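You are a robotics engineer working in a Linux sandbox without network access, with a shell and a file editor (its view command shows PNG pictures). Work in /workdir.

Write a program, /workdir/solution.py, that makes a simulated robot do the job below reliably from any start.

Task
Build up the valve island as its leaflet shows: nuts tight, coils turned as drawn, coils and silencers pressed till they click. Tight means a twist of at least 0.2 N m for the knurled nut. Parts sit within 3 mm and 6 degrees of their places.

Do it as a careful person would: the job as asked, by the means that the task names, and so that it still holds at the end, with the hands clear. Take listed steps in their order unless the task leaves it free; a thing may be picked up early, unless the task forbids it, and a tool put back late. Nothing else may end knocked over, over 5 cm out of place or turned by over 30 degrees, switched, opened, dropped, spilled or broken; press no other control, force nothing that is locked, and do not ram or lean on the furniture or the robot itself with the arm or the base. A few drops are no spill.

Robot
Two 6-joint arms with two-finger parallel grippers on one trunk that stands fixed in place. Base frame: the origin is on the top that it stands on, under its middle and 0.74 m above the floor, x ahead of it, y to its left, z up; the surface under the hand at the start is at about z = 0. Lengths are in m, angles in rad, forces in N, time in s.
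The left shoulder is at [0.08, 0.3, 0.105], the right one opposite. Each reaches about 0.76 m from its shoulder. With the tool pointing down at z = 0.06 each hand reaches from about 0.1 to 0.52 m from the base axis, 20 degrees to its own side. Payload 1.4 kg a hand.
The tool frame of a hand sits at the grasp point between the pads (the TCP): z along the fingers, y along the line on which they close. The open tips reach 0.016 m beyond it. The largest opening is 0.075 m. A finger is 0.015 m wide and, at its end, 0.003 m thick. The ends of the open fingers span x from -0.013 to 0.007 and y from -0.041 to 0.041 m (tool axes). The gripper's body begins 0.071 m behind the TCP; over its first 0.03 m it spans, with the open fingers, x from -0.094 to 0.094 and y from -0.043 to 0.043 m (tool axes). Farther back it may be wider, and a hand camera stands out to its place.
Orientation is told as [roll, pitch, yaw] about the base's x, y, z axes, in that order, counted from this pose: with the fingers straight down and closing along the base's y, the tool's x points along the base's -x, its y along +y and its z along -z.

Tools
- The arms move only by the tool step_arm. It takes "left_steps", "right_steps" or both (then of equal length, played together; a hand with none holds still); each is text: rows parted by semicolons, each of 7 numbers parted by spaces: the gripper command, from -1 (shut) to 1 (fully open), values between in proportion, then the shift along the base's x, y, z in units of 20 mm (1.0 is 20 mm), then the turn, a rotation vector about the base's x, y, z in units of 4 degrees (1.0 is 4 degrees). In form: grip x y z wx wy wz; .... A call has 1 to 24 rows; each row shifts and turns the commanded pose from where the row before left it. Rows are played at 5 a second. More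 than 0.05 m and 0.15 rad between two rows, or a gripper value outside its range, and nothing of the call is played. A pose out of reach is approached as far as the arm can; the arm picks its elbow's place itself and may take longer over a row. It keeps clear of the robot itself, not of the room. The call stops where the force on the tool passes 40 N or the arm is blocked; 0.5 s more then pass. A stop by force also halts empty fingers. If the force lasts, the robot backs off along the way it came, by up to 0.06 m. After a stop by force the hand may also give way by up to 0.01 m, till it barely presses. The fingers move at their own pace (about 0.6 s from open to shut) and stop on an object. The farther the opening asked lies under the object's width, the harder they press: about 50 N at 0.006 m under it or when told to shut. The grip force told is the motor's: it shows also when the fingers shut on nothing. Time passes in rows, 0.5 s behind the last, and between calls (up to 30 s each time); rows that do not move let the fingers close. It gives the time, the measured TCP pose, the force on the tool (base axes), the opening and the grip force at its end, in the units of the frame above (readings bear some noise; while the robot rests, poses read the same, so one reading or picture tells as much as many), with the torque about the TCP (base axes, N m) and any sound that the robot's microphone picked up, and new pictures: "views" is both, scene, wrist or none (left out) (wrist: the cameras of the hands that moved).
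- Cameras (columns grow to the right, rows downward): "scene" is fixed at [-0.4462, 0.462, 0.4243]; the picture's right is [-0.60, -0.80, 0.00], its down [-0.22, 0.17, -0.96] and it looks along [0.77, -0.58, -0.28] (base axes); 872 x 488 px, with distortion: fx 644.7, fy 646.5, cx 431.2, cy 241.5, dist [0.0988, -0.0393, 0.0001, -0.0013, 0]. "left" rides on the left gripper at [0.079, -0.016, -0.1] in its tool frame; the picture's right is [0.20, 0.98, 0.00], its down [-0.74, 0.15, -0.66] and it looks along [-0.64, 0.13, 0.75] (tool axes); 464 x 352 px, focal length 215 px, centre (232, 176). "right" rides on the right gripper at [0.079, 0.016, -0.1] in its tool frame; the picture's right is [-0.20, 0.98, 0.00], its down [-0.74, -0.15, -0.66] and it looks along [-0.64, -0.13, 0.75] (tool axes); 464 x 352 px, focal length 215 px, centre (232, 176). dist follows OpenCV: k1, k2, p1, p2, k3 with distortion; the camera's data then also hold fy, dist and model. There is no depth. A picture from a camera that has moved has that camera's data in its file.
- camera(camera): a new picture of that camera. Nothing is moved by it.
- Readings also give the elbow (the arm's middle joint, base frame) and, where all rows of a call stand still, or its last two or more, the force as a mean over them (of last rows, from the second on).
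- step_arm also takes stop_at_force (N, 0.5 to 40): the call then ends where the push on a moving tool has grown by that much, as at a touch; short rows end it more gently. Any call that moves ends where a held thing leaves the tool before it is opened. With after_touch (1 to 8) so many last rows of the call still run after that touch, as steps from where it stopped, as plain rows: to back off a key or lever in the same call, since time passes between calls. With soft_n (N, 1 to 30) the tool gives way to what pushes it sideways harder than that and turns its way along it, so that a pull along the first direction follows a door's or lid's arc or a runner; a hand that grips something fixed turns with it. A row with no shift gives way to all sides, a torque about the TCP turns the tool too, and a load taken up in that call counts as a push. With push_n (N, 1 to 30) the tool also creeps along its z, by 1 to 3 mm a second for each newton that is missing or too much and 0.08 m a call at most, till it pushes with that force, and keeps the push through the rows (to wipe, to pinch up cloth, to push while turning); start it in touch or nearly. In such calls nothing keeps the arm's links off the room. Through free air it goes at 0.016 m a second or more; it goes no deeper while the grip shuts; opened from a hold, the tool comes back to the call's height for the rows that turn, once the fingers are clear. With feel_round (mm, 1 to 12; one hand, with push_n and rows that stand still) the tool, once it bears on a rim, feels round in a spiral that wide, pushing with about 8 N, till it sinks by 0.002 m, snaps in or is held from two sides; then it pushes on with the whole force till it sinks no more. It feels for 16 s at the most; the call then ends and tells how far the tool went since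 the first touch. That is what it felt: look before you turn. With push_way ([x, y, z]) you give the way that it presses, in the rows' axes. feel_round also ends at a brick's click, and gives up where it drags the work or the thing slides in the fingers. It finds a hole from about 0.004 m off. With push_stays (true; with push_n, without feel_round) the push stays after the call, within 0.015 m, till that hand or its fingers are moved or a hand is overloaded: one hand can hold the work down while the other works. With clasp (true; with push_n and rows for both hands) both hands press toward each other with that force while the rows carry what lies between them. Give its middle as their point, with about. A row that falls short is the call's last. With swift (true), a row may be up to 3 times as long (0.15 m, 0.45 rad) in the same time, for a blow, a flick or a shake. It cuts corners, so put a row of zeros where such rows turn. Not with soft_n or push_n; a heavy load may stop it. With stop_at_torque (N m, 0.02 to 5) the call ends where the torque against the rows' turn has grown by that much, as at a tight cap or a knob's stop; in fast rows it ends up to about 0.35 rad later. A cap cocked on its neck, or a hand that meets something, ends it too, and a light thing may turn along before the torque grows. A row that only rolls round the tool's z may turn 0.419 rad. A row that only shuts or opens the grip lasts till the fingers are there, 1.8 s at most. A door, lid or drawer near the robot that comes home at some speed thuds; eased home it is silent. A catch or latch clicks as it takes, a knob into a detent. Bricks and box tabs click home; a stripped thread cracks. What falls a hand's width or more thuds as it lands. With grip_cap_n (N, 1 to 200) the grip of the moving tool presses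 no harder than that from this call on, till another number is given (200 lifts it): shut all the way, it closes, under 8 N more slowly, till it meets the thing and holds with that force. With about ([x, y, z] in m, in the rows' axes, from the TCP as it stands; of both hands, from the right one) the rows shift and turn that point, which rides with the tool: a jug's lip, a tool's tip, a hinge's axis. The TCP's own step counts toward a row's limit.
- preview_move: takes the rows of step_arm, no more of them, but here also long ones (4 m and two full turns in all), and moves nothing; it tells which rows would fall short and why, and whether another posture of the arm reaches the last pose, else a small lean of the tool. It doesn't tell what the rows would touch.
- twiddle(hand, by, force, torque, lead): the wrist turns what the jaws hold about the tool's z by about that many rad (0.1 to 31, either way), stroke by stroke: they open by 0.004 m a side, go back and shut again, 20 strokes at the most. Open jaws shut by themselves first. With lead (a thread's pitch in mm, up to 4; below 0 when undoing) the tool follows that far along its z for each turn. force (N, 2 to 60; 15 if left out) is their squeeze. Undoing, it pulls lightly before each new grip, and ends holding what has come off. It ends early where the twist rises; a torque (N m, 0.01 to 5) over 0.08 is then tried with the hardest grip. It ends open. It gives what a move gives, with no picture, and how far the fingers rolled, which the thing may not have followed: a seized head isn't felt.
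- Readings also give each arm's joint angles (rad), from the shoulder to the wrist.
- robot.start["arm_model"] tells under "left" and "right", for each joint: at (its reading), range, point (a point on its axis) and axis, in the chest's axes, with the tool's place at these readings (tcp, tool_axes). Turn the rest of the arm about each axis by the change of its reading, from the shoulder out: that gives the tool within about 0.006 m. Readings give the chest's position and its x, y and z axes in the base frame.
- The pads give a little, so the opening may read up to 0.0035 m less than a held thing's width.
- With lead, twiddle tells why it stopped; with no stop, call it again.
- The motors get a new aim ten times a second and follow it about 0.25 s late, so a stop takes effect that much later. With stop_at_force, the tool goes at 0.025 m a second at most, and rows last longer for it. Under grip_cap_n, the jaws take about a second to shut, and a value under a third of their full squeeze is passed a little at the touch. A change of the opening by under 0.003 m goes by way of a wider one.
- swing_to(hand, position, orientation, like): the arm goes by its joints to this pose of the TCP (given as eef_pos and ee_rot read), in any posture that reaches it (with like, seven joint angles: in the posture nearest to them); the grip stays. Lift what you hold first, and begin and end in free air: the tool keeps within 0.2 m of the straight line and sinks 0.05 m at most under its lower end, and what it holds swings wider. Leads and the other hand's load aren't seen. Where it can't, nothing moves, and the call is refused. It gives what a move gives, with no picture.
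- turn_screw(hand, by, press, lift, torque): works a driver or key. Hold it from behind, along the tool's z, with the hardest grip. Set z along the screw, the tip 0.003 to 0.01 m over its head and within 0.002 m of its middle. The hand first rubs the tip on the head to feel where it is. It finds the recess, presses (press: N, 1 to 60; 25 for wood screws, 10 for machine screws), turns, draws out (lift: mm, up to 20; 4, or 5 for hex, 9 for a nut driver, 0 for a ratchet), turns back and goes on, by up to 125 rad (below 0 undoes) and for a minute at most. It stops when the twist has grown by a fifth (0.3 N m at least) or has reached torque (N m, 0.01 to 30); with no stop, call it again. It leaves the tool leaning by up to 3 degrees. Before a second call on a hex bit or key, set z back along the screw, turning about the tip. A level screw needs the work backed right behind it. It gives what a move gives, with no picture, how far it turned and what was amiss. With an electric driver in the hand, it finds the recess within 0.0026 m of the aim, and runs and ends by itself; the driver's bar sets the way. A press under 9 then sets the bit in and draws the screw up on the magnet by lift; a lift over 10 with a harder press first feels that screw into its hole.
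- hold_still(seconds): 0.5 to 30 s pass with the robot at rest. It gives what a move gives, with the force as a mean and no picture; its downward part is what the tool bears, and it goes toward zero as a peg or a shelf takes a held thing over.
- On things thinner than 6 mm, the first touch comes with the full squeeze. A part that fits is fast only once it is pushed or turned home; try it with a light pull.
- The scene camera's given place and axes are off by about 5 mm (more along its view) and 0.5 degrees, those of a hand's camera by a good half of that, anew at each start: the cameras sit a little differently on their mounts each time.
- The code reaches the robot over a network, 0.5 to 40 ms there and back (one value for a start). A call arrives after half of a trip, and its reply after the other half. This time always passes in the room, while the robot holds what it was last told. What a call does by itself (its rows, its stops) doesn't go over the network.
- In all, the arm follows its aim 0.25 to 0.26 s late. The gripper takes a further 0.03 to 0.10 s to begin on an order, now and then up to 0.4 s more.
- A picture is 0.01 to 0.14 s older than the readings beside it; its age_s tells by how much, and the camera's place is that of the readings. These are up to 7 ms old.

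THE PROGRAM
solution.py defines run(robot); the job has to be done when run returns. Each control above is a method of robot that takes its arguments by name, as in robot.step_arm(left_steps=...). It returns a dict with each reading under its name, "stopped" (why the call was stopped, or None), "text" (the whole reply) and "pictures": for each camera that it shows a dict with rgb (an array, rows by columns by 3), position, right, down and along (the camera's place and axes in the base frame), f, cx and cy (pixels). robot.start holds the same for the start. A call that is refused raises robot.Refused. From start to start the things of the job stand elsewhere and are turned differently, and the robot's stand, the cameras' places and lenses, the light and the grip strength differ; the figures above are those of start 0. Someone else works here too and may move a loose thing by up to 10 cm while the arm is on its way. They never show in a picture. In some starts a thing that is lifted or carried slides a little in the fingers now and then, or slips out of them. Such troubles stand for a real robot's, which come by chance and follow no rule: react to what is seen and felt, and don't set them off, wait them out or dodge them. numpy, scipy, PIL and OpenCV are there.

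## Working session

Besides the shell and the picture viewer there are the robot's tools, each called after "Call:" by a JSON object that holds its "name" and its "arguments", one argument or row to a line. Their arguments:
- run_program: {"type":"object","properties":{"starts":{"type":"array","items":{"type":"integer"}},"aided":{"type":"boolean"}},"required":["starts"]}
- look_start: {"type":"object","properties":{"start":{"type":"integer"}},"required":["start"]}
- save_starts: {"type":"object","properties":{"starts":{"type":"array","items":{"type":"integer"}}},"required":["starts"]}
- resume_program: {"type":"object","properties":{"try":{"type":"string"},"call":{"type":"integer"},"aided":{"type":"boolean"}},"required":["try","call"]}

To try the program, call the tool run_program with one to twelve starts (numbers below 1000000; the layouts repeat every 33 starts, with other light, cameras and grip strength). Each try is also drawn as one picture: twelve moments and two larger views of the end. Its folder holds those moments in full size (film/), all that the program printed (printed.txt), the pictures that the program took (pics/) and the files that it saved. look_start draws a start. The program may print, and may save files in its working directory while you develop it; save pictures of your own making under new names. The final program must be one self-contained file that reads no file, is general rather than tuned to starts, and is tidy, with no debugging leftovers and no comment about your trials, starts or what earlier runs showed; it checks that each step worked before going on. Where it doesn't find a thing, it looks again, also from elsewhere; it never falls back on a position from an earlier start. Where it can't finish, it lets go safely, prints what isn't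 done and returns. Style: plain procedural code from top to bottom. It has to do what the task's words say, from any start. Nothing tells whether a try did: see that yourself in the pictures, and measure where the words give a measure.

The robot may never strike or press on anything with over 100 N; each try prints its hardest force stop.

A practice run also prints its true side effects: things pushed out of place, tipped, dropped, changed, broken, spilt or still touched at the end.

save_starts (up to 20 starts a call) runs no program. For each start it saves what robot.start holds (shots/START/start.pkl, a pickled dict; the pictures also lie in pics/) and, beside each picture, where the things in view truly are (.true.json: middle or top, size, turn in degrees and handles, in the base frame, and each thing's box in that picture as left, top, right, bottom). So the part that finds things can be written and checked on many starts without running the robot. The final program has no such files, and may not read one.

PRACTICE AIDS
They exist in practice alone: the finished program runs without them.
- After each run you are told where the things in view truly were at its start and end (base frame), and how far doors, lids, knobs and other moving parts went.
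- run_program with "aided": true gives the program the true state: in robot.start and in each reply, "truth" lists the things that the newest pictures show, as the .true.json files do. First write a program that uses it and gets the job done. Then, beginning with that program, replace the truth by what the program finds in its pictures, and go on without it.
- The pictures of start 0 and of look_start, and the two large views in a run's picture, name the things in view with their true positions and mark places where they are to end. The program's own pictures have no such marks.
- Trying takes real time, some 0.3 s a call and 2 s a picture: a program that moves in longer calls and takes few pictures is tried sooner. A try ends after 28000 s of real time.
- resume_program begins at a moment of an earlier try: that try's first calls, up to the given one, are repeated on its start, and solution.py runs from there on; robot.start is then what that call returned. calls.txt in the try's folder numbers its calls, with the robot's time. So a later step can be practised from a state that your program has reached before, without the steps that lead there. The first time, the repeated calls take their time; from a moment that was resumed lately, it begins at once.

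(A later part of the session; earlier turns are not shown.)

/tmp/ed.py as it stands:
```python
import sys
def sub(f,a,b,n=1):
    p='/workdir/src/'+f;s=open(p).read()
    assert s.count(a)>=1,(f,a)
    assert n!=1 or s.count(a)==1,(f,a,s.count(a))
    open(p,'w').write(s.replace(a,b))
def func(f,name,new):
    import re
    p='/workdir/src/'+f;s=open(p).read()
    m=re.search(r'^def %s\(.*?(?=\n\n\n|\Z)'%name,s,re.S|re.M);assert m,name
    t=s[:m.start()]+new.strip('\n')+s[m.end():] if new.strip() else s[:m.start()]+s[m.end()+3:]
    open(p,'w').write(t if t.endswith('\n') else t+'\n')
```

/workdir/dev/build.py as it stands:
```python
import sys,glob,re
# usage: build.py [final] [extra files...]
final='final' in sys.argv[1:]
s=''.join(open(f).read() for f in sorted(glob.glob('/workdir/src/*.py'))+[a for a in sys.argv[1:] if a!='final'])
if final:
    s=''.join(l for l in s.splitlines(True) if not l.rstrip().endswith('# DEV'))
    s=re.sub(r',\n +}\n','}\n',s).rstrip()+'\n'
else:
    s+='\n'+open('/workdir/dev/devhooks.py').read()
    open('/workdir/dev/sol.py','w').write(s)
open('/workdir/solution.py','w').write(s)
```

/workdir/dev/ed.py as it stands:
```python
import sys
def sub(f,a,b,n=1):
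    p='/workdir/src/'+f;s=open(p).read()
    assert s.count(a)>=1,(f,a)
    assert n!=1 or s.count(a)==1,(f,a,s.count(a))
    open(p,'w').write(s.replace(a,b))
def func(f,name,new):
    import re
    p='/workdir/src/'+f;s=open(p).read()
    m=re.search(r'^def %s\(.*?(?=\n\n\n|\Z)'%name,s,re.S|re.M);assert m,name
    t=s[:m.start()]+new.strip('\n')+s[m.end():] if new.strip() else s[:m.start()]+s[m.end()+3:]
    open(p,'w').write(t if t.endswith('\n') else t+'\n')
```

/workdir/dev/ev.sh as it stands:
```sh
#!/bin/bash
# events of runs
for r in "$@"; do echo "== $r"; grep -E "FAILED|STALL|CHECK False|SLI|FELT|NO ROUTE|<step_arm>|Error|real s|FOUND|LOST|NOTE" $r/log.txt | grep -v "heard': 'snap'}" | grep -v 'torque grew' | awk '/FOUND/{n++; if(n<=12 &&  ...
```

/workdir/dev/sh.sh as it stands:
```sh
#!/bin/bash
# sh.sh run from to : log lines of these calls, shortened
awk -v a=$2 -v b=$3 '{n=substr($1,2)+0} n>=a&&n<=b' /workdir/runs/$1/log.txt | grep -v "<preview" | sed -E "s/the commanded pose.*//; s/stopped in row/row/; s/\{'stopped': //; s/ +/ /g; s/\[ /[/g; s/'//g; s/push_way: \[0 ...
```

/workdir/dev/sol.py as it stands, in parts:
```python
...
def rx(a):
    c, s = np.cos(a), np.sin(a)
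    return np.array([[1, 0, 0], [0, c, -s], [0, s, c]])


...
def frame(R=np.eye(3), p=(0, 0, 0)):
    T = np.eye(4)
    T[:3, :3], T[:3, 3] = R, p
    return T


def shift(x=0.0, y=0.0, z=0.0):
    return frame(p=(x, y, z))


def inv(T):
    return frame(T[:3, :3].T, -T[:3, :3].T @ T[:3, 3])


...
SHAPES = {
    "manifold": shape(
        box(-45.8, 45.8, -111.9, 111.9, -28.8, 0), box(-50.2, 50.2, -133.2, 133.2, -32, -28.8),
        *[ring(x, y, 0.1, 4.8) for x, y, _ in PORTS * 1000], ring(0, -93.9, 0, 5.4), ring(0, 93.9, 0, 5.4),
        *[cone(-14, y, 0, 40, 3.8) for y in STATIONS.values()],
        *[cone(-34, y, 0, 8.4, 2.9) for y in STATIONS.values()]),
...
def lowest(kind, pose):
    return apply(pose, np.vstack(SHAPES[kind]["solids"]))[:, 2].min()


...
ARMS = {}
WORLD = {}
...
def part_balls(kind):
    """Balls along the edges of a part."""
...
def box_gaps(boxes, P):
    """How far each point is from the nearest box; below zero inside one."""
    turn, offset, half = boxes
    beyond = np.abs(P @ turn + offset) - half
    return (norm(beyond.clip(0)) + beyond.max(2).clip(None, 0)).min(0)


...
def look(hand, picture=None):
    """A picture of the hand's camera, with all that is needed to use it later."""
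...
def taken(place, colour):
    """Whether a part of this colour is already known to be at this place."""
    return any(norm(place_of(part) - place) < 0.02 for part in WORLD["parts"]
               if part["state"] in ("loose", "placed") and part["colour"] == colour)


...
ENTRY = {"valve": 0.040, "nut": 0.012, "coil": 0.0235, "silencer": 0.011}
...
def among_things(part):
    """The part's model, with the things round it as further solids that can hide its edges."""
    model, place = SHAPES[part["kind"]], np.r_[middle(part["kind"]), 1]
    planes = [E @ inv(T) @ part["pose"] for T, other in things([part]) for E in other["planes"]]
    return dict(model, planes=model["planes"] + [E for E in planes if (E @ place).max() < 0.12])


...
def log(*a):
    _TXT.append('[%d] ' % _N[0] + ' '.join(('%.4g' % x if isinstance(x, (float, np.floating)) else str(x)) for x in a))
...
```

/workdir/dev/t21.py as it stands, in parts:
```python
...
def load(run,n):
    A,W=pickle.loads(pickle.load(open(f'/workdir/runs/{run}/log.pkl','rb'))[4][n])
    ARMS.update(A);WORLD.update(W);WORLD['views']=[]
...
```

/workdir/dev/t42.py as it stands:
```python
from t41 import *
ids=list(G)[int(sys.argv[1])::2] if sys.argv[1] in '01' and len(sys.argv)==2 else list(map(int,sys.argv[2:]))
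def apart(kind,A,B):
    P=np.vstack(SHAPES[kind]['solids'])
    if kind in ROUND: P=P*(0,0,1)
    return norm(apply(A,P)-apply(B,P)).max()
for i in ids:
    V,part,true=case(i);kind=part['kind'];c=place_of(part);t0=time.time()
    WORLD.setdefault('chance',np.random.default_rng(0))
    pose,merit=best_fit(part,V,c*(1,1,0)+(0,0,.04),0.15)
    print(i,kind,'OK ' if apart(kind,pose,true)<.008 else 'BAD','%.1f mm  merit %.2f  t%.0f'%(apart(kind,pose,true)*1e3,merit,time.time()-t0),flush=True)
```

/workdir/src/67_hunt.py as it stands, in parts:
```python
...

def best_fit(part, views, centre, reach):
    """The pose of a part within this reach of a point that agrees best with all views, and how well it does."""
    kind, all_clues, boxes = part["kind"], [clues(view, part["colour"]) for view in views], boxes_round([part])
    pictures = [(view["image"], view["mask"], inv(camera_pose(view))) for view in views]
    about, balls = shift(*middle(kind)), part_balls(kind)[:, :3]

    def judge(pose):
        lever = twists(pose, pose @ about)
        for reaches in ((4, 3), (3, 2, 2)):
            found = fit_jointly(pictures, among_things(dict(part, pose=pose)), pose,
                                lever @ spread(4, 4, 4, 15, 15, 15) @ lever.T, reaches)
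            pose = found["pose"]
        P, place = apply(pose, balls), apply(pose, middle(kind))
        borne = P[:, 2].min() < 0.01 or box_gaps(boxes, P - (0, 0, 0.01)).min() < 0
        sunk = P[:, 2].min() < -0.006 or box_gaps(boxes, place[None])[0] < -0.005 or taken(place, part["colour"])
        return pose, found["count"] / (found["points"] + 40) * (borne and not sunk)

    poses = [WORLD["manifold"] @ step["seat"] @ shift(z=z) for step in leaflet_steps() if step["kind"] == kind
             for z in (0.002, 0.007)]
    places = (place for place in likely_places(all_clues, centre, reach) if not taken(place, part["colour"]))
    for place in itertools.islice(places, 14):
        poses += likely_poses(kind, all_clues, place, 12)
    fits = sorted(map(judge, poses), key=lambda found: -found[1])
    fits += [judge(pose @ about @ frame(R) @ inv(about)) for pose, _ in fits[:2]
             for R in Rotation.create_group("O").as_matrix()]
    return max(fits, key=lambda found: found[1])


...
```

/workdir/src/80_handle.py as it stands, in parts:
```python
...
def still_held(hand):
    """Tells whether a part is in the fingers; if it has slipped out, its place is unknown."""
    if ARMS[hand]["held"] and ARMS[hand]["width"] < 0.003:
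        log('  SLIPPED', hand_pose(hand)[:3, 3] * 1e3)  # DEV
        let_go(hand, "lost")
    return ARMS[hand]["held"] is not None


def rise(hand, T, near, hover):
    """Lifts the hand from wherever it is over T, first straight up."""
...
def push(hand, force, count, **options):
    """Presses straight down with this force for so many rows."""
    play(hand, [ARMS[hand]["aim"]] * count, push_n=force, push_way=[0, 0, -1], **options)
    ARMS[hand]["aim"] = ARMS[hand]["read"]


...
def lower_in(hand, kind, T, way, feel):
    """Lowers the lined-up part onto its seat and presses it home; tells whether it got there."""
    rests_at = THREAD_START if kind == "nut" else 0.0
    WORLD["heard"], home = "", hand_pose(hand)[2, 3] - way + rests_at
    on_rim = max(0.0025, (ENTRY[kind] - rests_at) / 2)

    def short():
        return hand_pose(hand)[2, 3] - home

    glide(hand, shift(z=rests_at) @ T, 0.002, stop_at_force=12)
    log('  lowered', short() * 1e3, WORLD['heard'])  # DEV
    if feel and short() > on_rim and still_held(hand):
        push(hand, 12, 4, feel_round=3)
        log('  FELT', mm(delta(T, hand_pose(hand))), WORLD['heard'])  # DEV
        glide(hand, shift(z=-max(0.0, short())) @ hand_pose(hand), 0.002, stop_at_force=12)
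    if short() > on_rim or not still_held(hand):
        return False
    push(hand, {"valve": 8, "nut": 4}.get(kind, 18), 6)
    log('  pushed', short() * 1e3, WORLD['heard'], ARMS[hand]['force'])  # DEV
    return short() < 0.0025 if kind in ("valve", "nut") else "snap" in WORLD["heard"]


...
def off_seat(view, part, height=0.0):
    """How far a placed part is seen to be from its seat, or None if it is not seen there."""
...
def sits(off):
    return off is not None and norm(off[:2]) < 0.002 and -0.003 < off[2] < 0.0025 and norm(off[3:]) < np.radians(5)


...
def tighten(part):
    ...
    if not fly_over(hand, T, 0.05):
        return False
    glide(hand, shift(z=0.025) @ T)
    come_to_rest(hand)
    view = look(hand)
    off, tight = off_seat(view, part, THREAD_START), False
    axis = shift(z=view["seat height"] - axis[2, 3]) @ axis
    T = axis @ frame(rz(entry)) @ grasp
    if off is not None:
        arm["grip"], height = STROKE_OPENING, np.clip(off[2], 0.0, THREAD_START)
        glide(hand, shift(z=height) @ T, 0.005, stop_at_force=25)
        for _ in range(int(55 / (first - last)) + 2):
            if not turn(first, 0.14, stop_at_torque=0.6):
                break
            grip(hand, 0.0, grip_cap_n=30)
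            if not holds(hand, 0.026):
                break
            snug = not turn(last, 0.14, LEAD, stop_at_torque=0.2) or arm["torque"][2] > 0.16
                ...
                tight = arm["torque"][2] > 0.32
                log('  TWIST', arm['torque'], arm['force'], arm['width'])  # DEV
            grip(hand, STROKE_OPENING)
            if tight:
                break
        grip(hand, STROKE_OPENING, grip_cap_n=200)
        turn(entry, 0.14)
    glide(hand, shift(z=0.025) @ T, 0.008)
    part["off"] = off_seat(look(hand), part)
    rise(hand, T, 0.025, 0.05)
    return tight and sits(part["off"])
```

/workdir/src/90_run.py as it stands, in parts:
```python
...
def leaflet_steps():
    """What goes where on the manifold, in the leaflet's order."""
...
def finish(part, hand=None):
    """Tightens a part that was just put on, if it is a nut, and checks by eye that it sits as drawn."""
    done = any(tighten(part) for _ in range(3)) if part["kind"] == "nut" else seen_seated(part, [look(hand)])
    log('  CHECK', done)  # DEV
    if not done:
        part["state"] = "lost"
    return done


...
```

```bash
cd /workdir/dev && cat > /tmp/e.py <<'E'
from ed import *
sub('67_hunt.py','''def best_fit(part, views''','''def sunk_by(part):
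    """How deep a part at its pose sticks in the table or in other things, a silencer's stem apart."""
    P = part_balls(part["kind"]) + (0, 0, 0, 1)
    P = P[P[:, 2] > ENTRY["silencer"]] if part["kind"] == "silencer" else P
    others = among_things(part)["planes"][len(SHAPES[part["kind"]]["planes"]):]
    return max([-lowest(part["kind"], part["pose"])] + [-(P @ E.T).max(1).min() for E in others])


def best_fit(part, views''')
sub('67_hunt.py','''        sunk = P[:, 2].min() < -0.006 or box_gaps(boxes, place[None])[0] < -0.005 or taken(place, part["colour"])
        return pose, found["count"] / (found["points"] + 40) * (borne and not sunk)
''','''        merit = found["count"] / (found["points"] + 40) - 60 * max(0.0, sunk_by(dict(part, pose=pose)) - 0.002)
        return pose, merit * (borne and not taken(place, part["colour"]))
''')
E
PYTHONPATH=. python3 /tmp/e.py; grep -n "ENTRY =" ../src/*.py; cd /workdir; python3 dev/build.py; cd dev; sed -i "s/'%.1f mm  merit %.2f  t%.0f'%(/'%.1f %.1f sunk;  %.1f mm  merit %.2f  t%.0f'%(sunk_by(dict(part,pose=true))*1e3,sunk_by(dict(part,pose=pose))*1e3,/" t42.py; export OMP_NUM_THREADS=1; (timeout 560 python3 t42.py 0 > /tmp/b0.txt 2>&1 &  timeout 560 python3 t42.py 1 > /tmp/b1.txt 2>&1; wait); sort -n /tmp/b0.txt /tmp/b1.txt
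```

```text
../src/70_plan.py:7:ENTRY = {"valve": 0.040, "nut": 0.012, "coil": 0.0235, "silencer": 0.011}
0 nut OK  -0.2 -0.1 sunk;  0.3 mm  merit 0.57  t13
1 nut OK  0.6 0.4 sunk;  0.2 mm  merit 0.62  t12
2 nut OK  -0.1 -0.2 sunk;  0.0 mm  merit 0.72  t12
6 silencer OK  -12.2 -12.4 sunk;  0.9 mm  merit 0.67  t13
8 nut OK  -0.6 -0.7 sunk;  0.1 mm  merit 0.73  t13
9 nut BAD 3.9 -0.1 sunk;  94.7 mm  merit 0.78  t14
10 coil BAD 0.7 1.7 sunk;  82.9 mm  merit 0.24  t55
12 coil OK  -0.8 -0.8 sunk;  0.0 mm  merit 0.75  t60
15 nut OK  0.3 0.4 sunk;  0.3 mm  merit 0.66  t12
16 nut BAD 1.7 0.8 sunk;  143.8 mm  merit 0.61  t13
17 nut BAD 0.3 1.4 sunk;  105.8 mm  merit 0.65  t12
22 nut BAD 4.1 2.3 sunk;  27.6 mm  merit 0.40  t11
24 coil BAD 0.4 -0.4 sunk;  238.7 mm  merit 0.50  t43
25 coil OK  -1.2 -1.2 sunk;  0.0 mm  merit 0.80  t52
26 silencer OK  -1.5 -2.0 sunk;  0.3 mm  merit 0.69  t12
27 silencer OK  -2.1 -1.9 sunk;  0.1 mm  merit 0.65  t15
28 nut OK  -1.3 -1.3 sunk;  0.1 mm  merit 0.73  t12
32 coil BAD 0.2 1.2 sunk;  159.6 mm  merit 0.85  t48
33 nut BAD -1.8 0.2 sunk;  21.0 mm  merit 0.59  t14
34 nut OK  0.8 0.9 sunk;  0.3 mm  merit 0.61  t13
35 nut OK  -3.3 -3.3 sunk;  0.0 mm  merit 0.75  t13
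37 coil OK  0.1 0.1 sunk;  0.1 mm  merit 0.73  t58
39 silencer OK  -10.0 -10.1 sunk;  0.9 mm  merit 0.63  t13
```

```bash
cd /workdir && cat dev/t26.py | head -40; W=170 dev/sh.sh 028_start11 735 760
```

```text
from off import *
import sys,time
np.set_printoptions(precision=2,suppress=True,linewidth=200)
def prep(s,extra=()):
    ARMS.update(s['A']);WORLD.update(s['W']);WORLD['parts']=list(s['W']['parts'])+list(extra);V=[]
    for r in s['views']:
        ARMS[r['hand']].update(joints=r['joints'],width=r['width']);v=look(r['hand'],r);v['mask']=r['mask'];V.append(v)
    return V,WORLD['parts'][s['j']]
def tile(V,part,pose,c,txt):
    ims=[]
    for v in V[:4]:
        C=camera_pose(v);uv=pixels(apply(inv(C),c))
        im=cv2.resize(cv2.getRectSubPix(v['rgb'][:,:,::-1].copy(),(100,100),tuple(map(float,uv))),None,fx=2,fy=2,interpolation=cv2.INTER_CUBIC)
        X=inv(C)@pose
        for p in pixels(apply(X,outline(among_things(dict(part,pose=pose)),inv(X)[:3,3],.002)[0])):
            q=((p-uv+50)*2-.5).round().astype(int)
            if 0<=q.min() and q.max()<200: im[q[1],q[0]]=(0,255,0)
        ims.append(im)
    return cv2.putText(np.hstack(ims),txt,(5,15),0,.6,(0,255,0),2)
if __name__=='__main__':
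  D=pickle.load(open(sys.argv[1],'rb'));extra={}
  for i in range(int(sys.argv[2]),min(len(D),int(sys.argv[3]))):
    s=D[i];t=s['truth'];V,part=prep(s,extra.setdefault(s['run'],[]));c=place_of(part)
    if t is None: continue
    t0=time.time()
    for v in V: v['correction']=WORLD['manifold']@inv(camera_pose(v)@fit_island(v,inv(WORLD['manifold'])@shift(c[0],c[1],.05),v['mask']))
    F=hunt(part,V,c);f=F[0];pl=lambda f:apply(f['pose'],middle(part['kind']))
    rival=next((g for g in F if norm(pl(g)-pl(f))>.02),None);rel=(apply(inv(WORLD['manifold']),t['centre'])*1e3).round()
    print(i,s['kind'],rel,t['tilt'],'| err',((pl(f)-t['centre'])*1e3).round(),'tilt %.0f merit %.2f score %.2f n %d clue %.2f rival %.2f t%.0f'%(np.degrees(tilt_of(f['pose'])),f['merit'],f['score'],f['count'],f['clue'],rival['merit'] if rival else 0,time.time()-t0),flush=True)
    if norm(pl(f)-t['centre'])<.015: extra[s['run']].append(dict(part,state='loose',pose=f['pose']))
    cv2.imwrite('/tmp/h%02d.png'%i,tile(V,part,f['pose'],pl(f),str(i)))
[735] again silencer [0.1 -0.6 0.5 -0.1 0.2 -0. ] dz -0.6853 score 0.9159 seen 1
[736] play left 4 {stop_at_force: 18} lag [-0.7 0.1 0.8 -0.1 0. -0.4] F [-0.1 1.7 1.4] T [0.01 0.06 -0.01] w 0.0339 0
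[737] again silencer [0. -0.1 0.7 0.1 0.1 0. ] dz 0.01671 score 0.9397 seen 1
[738] play left 1 {grip_cap_n: 200} lag [-0.9 -0. 0.6 -0.1 -0. -0.1] F [0.2 0.8 0.3] T [-0.01 -0.02 0. ] w 0.0146 60.3
[739] play left 4 {} lag [0.4 -0.3 -0.7 -0. 0. -0.1] F [-0.1 0.5 -0.7] T [-0.03 -0.04 -0.02] w 0.0146 59.5
[740] play left 3 {} lag [0. 1.2 -1.5 -0.1 0. -0. ] F [-1.8 -1.1 -2.4] T [-0.03 -0.05 0.06] w 0.0146 59.4
[741] play left 24 {} lag [-0.2 1. 0.5 -0.2 -0.1 -0.1] F [-2.1 2. -2.6] T [0. -0.02 0.01] w 0.0146 60.6
[742] play left 2 {} lag [0.1 0.9 0.9 0.1 0.1 0. ] F [-2.9 2.1 -2.9] T [0.02 0.04 0.02] w 0.0146 60
[743] held [0. 0.2 -0.1 0.2 -0.4 0. ] 0.7959 39
[743] island [0.4 1.3 -0.6 0.6 -0.1 0.1] 0.6907 603
[744] play left 3 {stop_at_force: 18} lag [0.2 0.6 0.6 0. -0.2 -0. ] F [-0.4 -1.1 0.2] T [0.01 0.02 0.04] w 0.0146 59.6
[745] held [-0.1 -0. 0.1 -0.3 1.1 0. ] 0.7551 37
[745] island [0.5 1.7 -0.6 0.6 -0.1 0.2] 0.7078 642
[745] error [-0.7 0.1 19.6 -0.4 1. -0. ] lag [-0. -0.3 -0.3 -0. 0.1 -0. ]
[746] play left 1 {stop_at_force: 18} lag [-0.1 0.3 0.1 -0.2 -0.2 -0.2] F [0.2 0. -0.3] T [0.01 0.04 -0.04] w 0.0146 59.5
[747] held [-0.1 0.2 0.1 0.1 0.7 0. ] 0.7679 43
[747] island [-0.8 1.2 -0.7 0.5 -0.2 -0. ] 0.7133 642
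[747] error [0.7 0.6 14. -0. 0.7 0. ] lag [0. -0.3 -0.1 0.1 0.1 0.1]
[748] play left 1 {stop_at_force: 18} lag [-0.1 0.9 -0.8 -0.1 0. -0.3] F [1.9 -1.8 0.8] T [0.02 0. -0.02] w 0.0146 60
[749] held [-0.1 -0.4 -0.3 -0.7 1.4 0. ] 0.7736 41
[749] island [-1. 0.9 -0.5 0.5 -0.2 -0.1] 0.7067 629
[749] error [-0.5 0.3 11.9 -0.6 1.6 -0. ] lag [0.1 -0.5 0.3 0.1 0.1 0.2]
[750] play left 1 {stop_at_force: 18} lag [-0.2 -0.3 -0.8 -0.3 0.2 -0.1] F [-0.9 1.1 -1.3] T [-0.02 -0.03 -0.02] w 0.0146 60.5
[751] SLID
[751] held [2. -0. -2.4 1.6 3.2 -0.1] 0.7963 43
[751] island [-0.7 1.1 -0.5 0.6 -0.2 -0.1] 0.7294 736
[751] error [-0.1 0.1 10.1 1.3 3.5 0. ] lag [0.1 -0.1 0.6 0.2 -0.1 0.1]
[752] play left 1 {stop_at_force: 18} lag [-0. 0.3 0.1 -0.1 0.1 -0. ] F [1.7 -1.6 0.3] T [0. 0.03 -0.02] w 0.0146 59.5
[753] held [0.1 -0. 0. -0.4 1. 0. ] 0.6226 33
[753] island [0.3 1.1 -0.2 0.4 -0.4 0.2] 0.669 663
[753] error [-1.6 -0. 12.8 -0.2 1.3 -0. ] lag [0. -0.1 0.3 0.2 -0.1 0.1]
[754] play left 7 {stop_at_force: 12} lag [-1. 0.2 0.8 -0.4 0.7 -0.2] F [0.5 -0.4 0.7] T [-0.04 0.07 -0.01] w 0.0146 60.2
[754] lowered 0.6414 
[755] play left 6 {push_n: 18, } lag [-1.9 0.5 -3.4 -0.6 0.6 -0.2] F [0.7 1.4 17.3] T [0.08 0.1 -0.01] w 0.0146 59.6
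[755] pushed -3.654 [0.7 1.4 17.3]
[756] held [-0.1 0. -0.1 0.1 -1.9 0. ] 0.5882 30
[756] island [-0.8 1.2 -2.3 0.6 0. -0.1] 0.596 596
[756] STALL [0.1 -0. -1.5 -0.4 -1.7 0. ] [-7.34 -1.66 13. ]
[757] NOTE INJECTED silencer seat 0 0.014
[758] play left 1 {} lag [0.2 -0.3 -8. 0.7 -0.6 -0. ] F [-0.4 0.7 -1. ] T [0.01 -0.04 0. ] w 0.014 59.5
[759] SLID
[759] held [0.4 0.3 -8.8 0.5 -10.1 0.1] 0.6154 32
[759] island [-0.1 1. -0.1 0.4 -0.1 -0.1] 0.651 664
[760] play left 2 {stop_at_force: 18} lag [1.8 -0.6 -1.3 0. -0.4 0.1] F [-2.2 0.6 -0.5] T [0.03 -0.01 0.04] w 0.014 60.1
```

```bash
cd /workdir && cat dev/tr.py; python3 - <<'E'
import pickle
for run,rng in (('028_start11',range(750,775)),('028_start33',range(1100,1115))):
    st,L,*_=pickle.load(open('/workdir/runs/%s/log.pkl'%run,'rb'))
    for n,name,kw,r in L:
        if n in rng:
            t=[(x.get('name'),x.get('centre') or x.get('middle')) for x in (r.get('truth') or []) if 'silencer' in str(x.get('name'))]
            print(run,n,name,r.get('heard'),r.get('stopped'),t if name=='camera' else '')
E
```

```text
import pickle,sys
# tr.py run kind call... : truth of that kind at those calls
st,L,A,W,S=pickle.load(open(f'/workdir/runs/{sys.argv[1]}/log.pkl','rb'))
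for n,_,_,r in L:
    if str(n) in sys.argv[3:]: print(n,[(t['centre'],t['yaw'],t['tilt'],t['foot_top_z']) for t in r.get('truth') or [] if t['name'].endswith(sys.argv[2])])
028_start11 750 step_arm None None 
028_start11 751 camera None None [('silencer', [0.415, 0.125, 0.022]), ('silencer', [0.291, 0.074, 0.056]), ('silencer stand', [0.365, 0.205, 0.009])]
028_start11 752 step_arm None None 
028_start11 753 camera None None [('silencer', [0.415, 0.125, 0.022]), ('silencer', [0.288, 0.073, 0.058]), ('silencer stand', [0.365, 0.205, 0.009])]
028_start11 754 step_arm None None 
028_start11 755 step_arm None None 
028_start11 756 camera None None [('silencer', [0.415, 0.125, 0.022]), ('silencer', [0.288, 0.073, 0.044]), ('silencer stand', [0.365, 0.205, 0.009])]
028_start11 757 step_arm None None 
028_start11 758 step_arm None None 
028_start11 759 camera None None [('silencer', [0.415, 0.125, 0.022]), ('silencer', [0.29, 0.074, 0.047]), ('silencer stand', [0.365, 0.205, 0.009])]
028_start11 760 step_arm None None 
028_start11 761 camera None None [('silencer', [0.415, 0.125, 0.022]), ('silencer', [0.288, 0.071, 0.063]), ('silencer stand', [0.365, 0.205, 0.009])]
028_start11 762 step_arm None None 
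028_start11 763 camera None None [('silencer', [0.415, 0.125, 0.022]), ('silencer', [0.288, 0.074, 0.056]), ('silencer stand', [0.365, 0.205, 0.009])]
028_start11 764 step_arm None None 
028_start11 765 camera None None [('silencer', [0.415, 0.125, 0.022]), ('silencer', [0.289, 0.075, 0.057]), ('silencer stand', [0.365, 0.205, 0.009])]
028_start11 766 step_arm None None 
028_start11 767 camera None None [('silencer', [0.415, 0.125, 0.022]), ('silencer', [0.289, 0.073, 0.058]), ('silencer stand', [0.365, 0.205, 0.009])]
028_start11 768 step_arm None None 
028_start11 769 camera None None [('silencer', [0.415, 0.125, 0.022]), ('silencer', [0.289, 0.076, 0.056]), ('silencer stand', [0.365, 0.205, 0.009])]
028_start11 770 step_arm None stopped in row 6 (left hand): the force on the tool changed by as much as was asked; the commanded pose now lies on the row's line, as far along as the tool got 
028_start11 771 camera None None [('silencer', [0.415, 0.125, 0.022]), ('silencer', [0.29, 0.075, 0.054]), ('silencer stand', [0.365, 0.205, 0.009])]
028_start11 772 step_arm None None 
028_start11 773 step_arm None None 
028_start11 774 camera None None [('silencer', [0.415, 0.125, 0.022]), ('silencer', [0.29, 0.074, 0.054]), ('silencer stand', [0.365, 0.205, 0.009])]
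028_start33 1100 camera None None [('silencer', [0.29, -0.026, 0.058]), ('silencer', [0.354, 0.053, 0.009]), ('silencer stand', [0.365, 0.105, 0.009])]
028_start33 1101 step_arm None None 
028_start33 1102 camera None None [('silencer', [0.291, -0.026, 0.057]), ('silencer', [0.354, 0.053, 0.009]), ('silencer stand', [0.365, 0.105, 0.009])]
028_start33 1103 step_arm None None 
028_start33 1104 camera None None [('silencer', [0.29, -0.025, 0.056]), ('silencer', [0.354, 0.053, 0.009]), ('silencer stand', [0.365, 0.105, 0.009])]
028_start33 1105 step_arm None None 
028_start33 1106 step_arm None None 
028_start33 1107 camera None None [('silencer', [0.289, -0.027, 0.044]), ('silencer', [0.354, 0.053, 0.009]), ('silencer stand', [0.365, 0.105, 0.009])]
028_start33 1108 step_arm None None 
028_start33 1109 step_arm None None 
028_start33 1110 camera None None [('silencer', [0.288, -0.027, 0.06]), ('silencer', [0.354, 0.053, 0.009]), ('silencer stand', [0.365, 0.105, 0.009])]
028_start33 1111 step_arm None None 
028_start33 1112 camera None None [('silencer', [0.288, -0.027, 0.061]), ('silencer', [0.354, 0.053, 0.009]), ('silencer stand', [0.365, 0.105, 0.009])]
028_start33 1113 step_arm None None 
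028_start33 1114 camera None None [('silencer', [0.29, -0.026, 0.058]), ('silencer', [0.354, 0.053, 0.009]), ('silencer stand', [0.365, 0.105, 0.009])]
```

```bash
cd /workdir && grep -h -B1 "  pushed" runs/02[0-8]_start*/log.txt | grep -v "^--" | paste - - | grep "push_n': 18" | sed -E "s/.*F (\[[^]]*\]).*pushed +([-0-9.]+) (.*)\[.*/\1 \2 \3/" | awk '{print}' | grep -v snap | head -30; echo; grep -h -B1 "  pushed" runs/02[0-8]_start*/log.txt | grep -v "^--" | paste - - | grep "push_n': 18" | wc -l
```

```text
[ 0.7  1.4 17.3] -3.654  
[ 1.9  0.  18.2] -2.368  

132
```

```bash
cd /workdir/dev && cat > /tmp/e.py <<'E'
from ed import *
sub('67_hunt.py','''    poses = [WORLD["manifold"] @ step["seat"] @ shift(z=z) for step in leaflet_steps() if step["kind"] == kind
             for z in (0.002, 0.007)]
''','''    poses = [WORLD["manifold"] @ step["seat"] @ off for step in leaflet_steps() if step["kind"] == kind
             for off in (shift(z=0.002), shift(z=0.007), about @ frame(rx(np.pi)) @ inv(about))]
''')
sub('80_handle.py','''    push(hand, {"valve": 8, "nut": 4}.get(kind, 18), 6)
    log('  pushed', short() * 1e3, WORLD['heard'], ARMS[hand]['force'])  # DEV
    return short() < 0.0025 if kind in ("valve", "nut") else "snap" in WORLD["heard"]
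''','''    for force in {"valve": (8,), "nut": (4,)}.get(kind, (18, 27)):
        push(hand, force, 6)
        log('  pushed', short() * 1e3, WORLD['heard'], ARMS[hand]['force'])  # DEV
        if "snap" in WORLD["heard"] or short() > 0.0025 or not still_held(hand):
            break
    return short() < 0.0025 if kind in ("valve", "nut") else "snap" in WORLD["heard"]
''')
sub('80_handle.py','''    if off is not None:
        arm["grip"], height''','''    if off is not None and off[2] > -0.003:
        arm["grip"], height''')
sub('80_handle.py','''    part["off"] = off_seat(look(hand), part)
    rise(hand, T, 0.025, 0.05)
    return tight and sits(part["off"])''','''    off = off_seat(look(hand), part)
    rise(hand, T, 0.025, 0.05)
    return tight and sits(off)''')
sub('90_run.py','for _ in range(3)) if part["kind"] == "nut"','for _ in range(2)) if part["kind"] == "nut"')
E
PYTHONPATH=. python3 /tmp/e.py; grep -n '"off"' ../src/*.py; cat res.sh; N=40 ./ev.sh ../runs/028_start12 | head -50
```

```text
#!/bin/bash
# res.sh RUN CALL NSTEPS [extra]: builds a program that goes on from that call (a MOVE line's call, or the end)
echo "_RESUME=('$1',$2,$3)" > /tmp/r.py; shift 3; python3 /workdir/dev/build.py /workdir/dev/resume.py /tmp/r.py "$@"
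== ../runs/028_start12
[211]   NOTE INJECTED nut end 4 0
[211]   SLIPPED [277.93 314.56 119.43]
[212]   PUT FAILED
[238] FOUND by hunt nut [301.98 324.79  67.63] tilt 175.7 0.7088
[291]   NOTE INJECTED nut end 3 0
[291]   SLIPPED [225.88  97.53  89.03]
[292]   PUT FAILED
[296] FOUND grey nut [249.59 119.91   7.81] tilt 180 4.59 0.8
[405]   SLID
[510]   PICK FAILED
[522] FOUND grey nut [290.94 -99.31  12.59] tilt 89.96 1.373 0.6552
[562]   SLID
[747]   CHECK False
[771] FOUND by hunt nut [277.3  231.15  64.3 ] tilt 2.264 0.7426
[1024]   CHECK False
[1050] FOUND by hunt nut [277.47 231.42  63.98] tilt 2.471 0.7247
[1304]   CHECK False
[1329] FOUND by hunt nut [277.89 230.93  63.84] tilt 3.184 0.7222
[1582]   CHECK False
[1608] FOUND by hunt nut [277.67 230.89  63.61] tilt 3.318 0.7486
[1862]   CHECK False
[1888] FOUND by hunt nut [277.34 230.94  64.06] tilt 2.306 0.7329
[2143]   CHECK False
[2169] FOUND by hunt nut [277.49 231.08  64.14] tilt 2.648 0.7528
[2429]   CHECK False
[2455] FOUND by hunt nut [277.39 230.73  64.19] tilt 1.477 0.7249
[2706]   CHECK False
[2731] FOUND by hunt nut [277.52 230.85  64.11] tilt 2.814 0.7416
[2985]   CHECK False
[3010] FOUND by hunt nut [277.55 230.55  64.15] tilt 1.844 0.7346
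[3264]   CHECK False
[3288] FOUND by hunt nut [277.55 230.9   63.97] tilt 2.895 0.77
[3546]   CHECK False
[3570] FOUND by hunt nut [277.65 230.83  64.04] tilt 1.576 0.7745
[3824]   CHECK False
[3850] FOUND by hunt nut [277.41 231.07  64.1 ] tilt 1.966 0.7661
[4108]   CHECK False
[4109] real s 8686 cpu 943.7
```

```bash
cd /workdir && awk -F'[][]' '$2>=480 && $2<=600' runs/028_start12/log.txt | grep -E "MOVE|again|held|FOUND|down|SLID|error|lowered|pushed|OFF|NOTE|FAILED" | cut -c1-170; python3 dev/tr.py 028_start12 nut 488 490 496 504 508 509 510 511 522 527 528 530 532 540 545 550 555 556 557 558 559 560 561 562 | cut -c1-260
```

```text
[480]   OFF SEAT nut [ 0.1 -0.  -0.2  0.1  0.4  0. ] 0.8163 80
[482] MOVE nut right cost 11.95 last False from [249.59 119.91   7.81] to [ 293.52 -107.07   13.83] w 0.044 lean -37.5
[486]   again nut [-3.6  0.6 -1.2 -0.1 -0.1  0. ] dz 1.043 score 0.6197 seen 1
[488]   again nut [-0.9  0.3 -0.2  0.   0.   0. ] dz 1.212 score 0.6 seen 1
[490]   again nut [-0.5 -0.2 -0.2 -0.   0.   0. ] dz 1.437 score 0.6687 seen 1
[492]   again nut [ 0.8 -0.7 -0.6 -0.   0.1  0. ] dz 2.038 score 0.6824 seen 1
[498]   held [-0.1 -0.1  0.2  0.   0.  -0. ] 0.6512 84
[501]   down True [-2.7  1.5 -2.2  0.3  1.4 -0.5] [-0.2 -0.4  3.9]
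[504] MOVE nut left cost 6.599 last True from [ 290.   -100.     13.05] to [277.05 230.42  59.99] w 0.044 lean -45
[508]   again nut [  2.7  -3.4  -4.1 -13.2   0.    0. ] dz 2.683 score 0.3608 seen 1
[510]   PICK FAILED
[522] FOUND grey nut [290.94 -99.31  12.59] tilt 89.96 1.373 0.6552
[526] MOVE nut right cost 6.827 last False from [290.94 -99.31  12.59] to [172.16 -22.04   0.39] w 0.044 lean -37.46
[528]   again nut [ 3.5  1.9 -3.1  8.8 -0.1  0. ] dz 3.01 score 0.7128 seen 1
[530]   again nut [-0.3 -0.   0.5 -0.4  0.  -0. ] dz 2.741 score 0.7048 seen 1
[532]   again nut [ 0.8 -0.5  2.4 -4.2  0.2  0. ] dz 3.556 score 0.7297 seen 1
[534]   again nut [ 0.3 -0.6  0.6 -1.2 -0.1 -0. ] dz 3.898 score 0.7658 seen 1
[540]   held [-0.3  0.5 -0.7  0.  -0.5  0. ] 0.8308 54
[543]   down True [-3.3  0.2  0.4  0.2  1.5 -0. ] [ 1.2 -0.4  3.4]
[548] MOVE nut left cost 2.267 last True from [170. -20.   8.] to [277.05 230.42  59.99] w 0.044 lean -0
[551]   again nut [-2.5  1.3  0.1 -0.   0.  -0. ] dz 0.1428 score 0.759 seen 1
[553]   again nut [ 0.1  0.3 -0.6  0.   0.1  0. ] dz -0.4639 score 0.7041 seen 1
[555]   again nut [ 0.2 -0.4  0.1  0.   0.1  0. ] dz -0.3622 score 0.7182 seen 1
[560]   held [-0.1 -0.1  0.   0.   0.9 -0. ] 0.7344 47
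[562]   SLID
[562]   held [ 0.2 -0.1  0.3 -0.   1.9  0. ] 0.7778 49
[562]   error [-1.6 -0.2 21.3  0.   2.2 -0. ] lag [ 0.2 -0.2 -0.5  0.  -0.2  0. ]
[564]   held [-0.1 -0.1 -0.1  0.  -0.3 -0. ] 0.7302 46
[564]   error [-0.6 -0.1 15.1  0.1 -0.2  0. ] lag [ 0.3 -0.2 -0.6 -0.  -0.3  0. ]
[565]   lowered -0.01177 
[566]   pushed -5.484  [-0.3 -0.3  1. ]
[572]   OFF SEAT nut [-0.1 -0.1  8.7  0.2 -0.1  0. ] 0.46 46
[579]   OFF SEAT nut [-0.5 -0.3  0.6  0.9 -1.4  0. ] 0.7143 70
[584]   OFF SEAT nut [-0.5 -0.3  0.6  0.8 -1.2  0. ] 0.6122 60
488 [([0.25, 0.121, 0.008], 49.0, 180, [0.0, 0.016]), ([0.276, 0.28, 0.068], -95.0, 0, [0.06, 0.076]), ([0.276, 0.33, 0.068], -153.0, 0, [0.06, 0.076])]
490 [([0.25, 0.121, 0.008], 49.0, 180, [0.0, 0.016]), ([0.276, 0.28, 0.068], -95.0, 0, [0.06, 0.076]), ([0.276, 0.33, 0.068], -153.0, 0, [0.06, 0.076])]
496 [([0.288, -0.094, 0.101], -125.0, 108, [0.082, 0.121]), ([0.276, 0.28, 0.068], -95.0, 0, [0.06, 0.076]), ([0.276, 0.33, 0.068], -153.0, 0, [0.06, 0.076])]
504 [([0.293, -0.1, 0.013], -155.0, 90, [-0.005, 0.031]), ([0.276, 0.28, 0.068], -95.0, 0, [0.06, 0.076]), ([0.276, 0.33, 0.068], -153.0, 0, [0.06, 0.076])]
508 [([0.293, -0.1, 0.013], -155.0, 90, [-0.005, 0.031]), ([0.276, 0.28, 0.068], -95.0, 0, [0.06, 0.076]), ([0.276, 0.33, 0.068], -153.0, 0, [0.06, 0.076])]
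509 [([0.293, -0.1, 0.013], -155.0, 90, [-0.005, 0.031]), ([0.276, 0.28, 0.068], -95.0, 0, [0.06, 0.076]), ([0.276, 0.33, 0.068], -153.0, 0, [0.06, 0.076])]
510 [([0.293, -0.1, 0.013], -155.0, 90, [-0.005, 0.031]), ([0.276, 0.28, 0.068], -95.0, 0, [0.06, 0.076]), ([0.276, 0.33, 0.068], -153.0, 0, [0.06, 0.076])]
511 [([0.293, -0.1, 0.013], -155.0, 90, [-0.005, 0.031]), ([0.276, 0.28, 0.068], -95.0, 0, [0.06, 0.076]), ([0.276, 0.33, 0.068], -153.0, 0, [0.06, 0.076])]
522 [([0.293, -0.1, 0.013], -155.0, 90, [-0.005, 0.031]), ([0.276, 0.28, 0.068], -95.0, 0, [0.06, 0.076]), ([0.276, 0.33, 0.068], -153.0, 0, [0.06, 0.076])]
527 [([0.293, -0.1, 0.013], -155.0, 90, [-0.005, 0.031]), ([0.276, 0.28, 0.068], -95.0, 0, [0.06, 0.076]), ([0.276, 0.33, 0.068], -153.0, 0, [0.06, 0.076])]
528 [([0.293, -0.1, 0.013], -155.0, 90, [-0.005, 0.031]), ([0.276, 0.28, 0.068], -95.0, 0, [0.06, 0.076]), ([0.276, 0.33, 0.068], -153.0, 0, [0.06, 0.076])]
530 [([0.293, -0.1, 0.013], -155.0, 90, [-0.005, 0.031]), ([0.276, 0.28, 0.068], -95.0, 0, [0.06, 0.076]), ([0.276, 0.33, 0.068], -153.0, 0, [0.06, 0.076])]
532 [([0.293, -0.1, 0.013], -155.0, 90, [-0.005, 0.031]), ([0.276, 0.28, 0.068], -95.0, 0, [0.06, 0.076]), ([0.276, 0.33, 0.068], -153.0, 0, [0.06, 0.076])]
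540 [([0.173, -0.018, 0.074], 98.0, 164, [0.061, 0.087]), ([0.276, 0.28, 0.068], -95.0, 0, [0.06, 0.076]), ([0.276, 0.33, 0.068], -153.0, 0, [0.06, 0.076])]
545 [([0.169, -0.016, 0.008], 100.0, 180, [0.0, 0.016]), ([0.276, 0.28, 0.068], -95.0, 0, [0.06, 0.076]), ([0.276, 0.33, 0.068], -153.0, 0, [0.06, 0.076])]
550 [([0.169, -0.016, 0.008], 100.0, 180, [0.0, 0.016]), ([0.276, 0.28, 0.068], -95.0, 0, [0.06, 0.076]), ([0.276, 0.33, 0.068], -153.0, 0, [0.06, 0.076])]
555 [([0.169, -0.016, 0.008], 100.0, 180, [0.0, 0.016]), ([0.276, 0.28, 0.068], -95.0, 0, [0.06, 0.076]), ([0.276, 0.33, 0.068], -153.0, 0, [0.06, 0.076])]
556 [([0.169, -0.017, 0.008], 100.0, 180, [0.0, 0.016]), ([0.276, 0.28, 0.068], -95.0, 0, [0.06, 0.076]), ([0.276, 0.33, 0.068], -153.0, 0, [0.06, 0.076])]
557 [([0.169, -0.018, 0.031], 100.0, 179, [0.022, 0.039]), ([0.276, 0.28, 0.068], -95.0, 0, [0.06, 0.076]), ([0.276, 0.33, 0.068], -153.0, 0, [0.06, 0.076])]
558 [([0.169, -0.018, 0.071], 100.0, 179, [0.062, 0.079]), ([0.276, 0.28, 0.068], -95.0, 0, [0.06, 0.076]), ([0.276, 0.33, 0.068], -153.0, 0, [0.06, 0.076])]
559 [([0.277, 0.229, 0.113], 64.0, 179, [0.105, 0.121]), ([0.276, 0.28, 0.068], -95.0, 0, [0.06, 0.076]), ([0.276, 0.33, 0.068], -153.0, 0, [0.06, 0.076])]
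560 [([0.277, 0.229, 0.113], 64.0, 179, [0.105, 0.121]), ([0.276, 0.28, 0.068], -95.0, 0, [0.06, 0.076]), ([0.276, 0.33, 0.068], -153.0, 0, [0.06, 0.076])]
561 [([0.274, 0.23, 0.094], 63.0, 179, [0.086, 0.102]), ([0.276, 0.28, 0.068], -95.0, 0, [0.06, 0.076]), ([0.276, 0.33, 0.068], -153.0, 0, [0.06, 0.076])]
562 [([0.274, 0.23, 0.094], 63.0, 179, [0.086, 0.102]), ([0.276, 0.28, 0.068], -95.0, 0, [0.06, 0.076]), ([0.276, 0.33, 0.068], -153.0, 0, [0.06, 0.076])]
```

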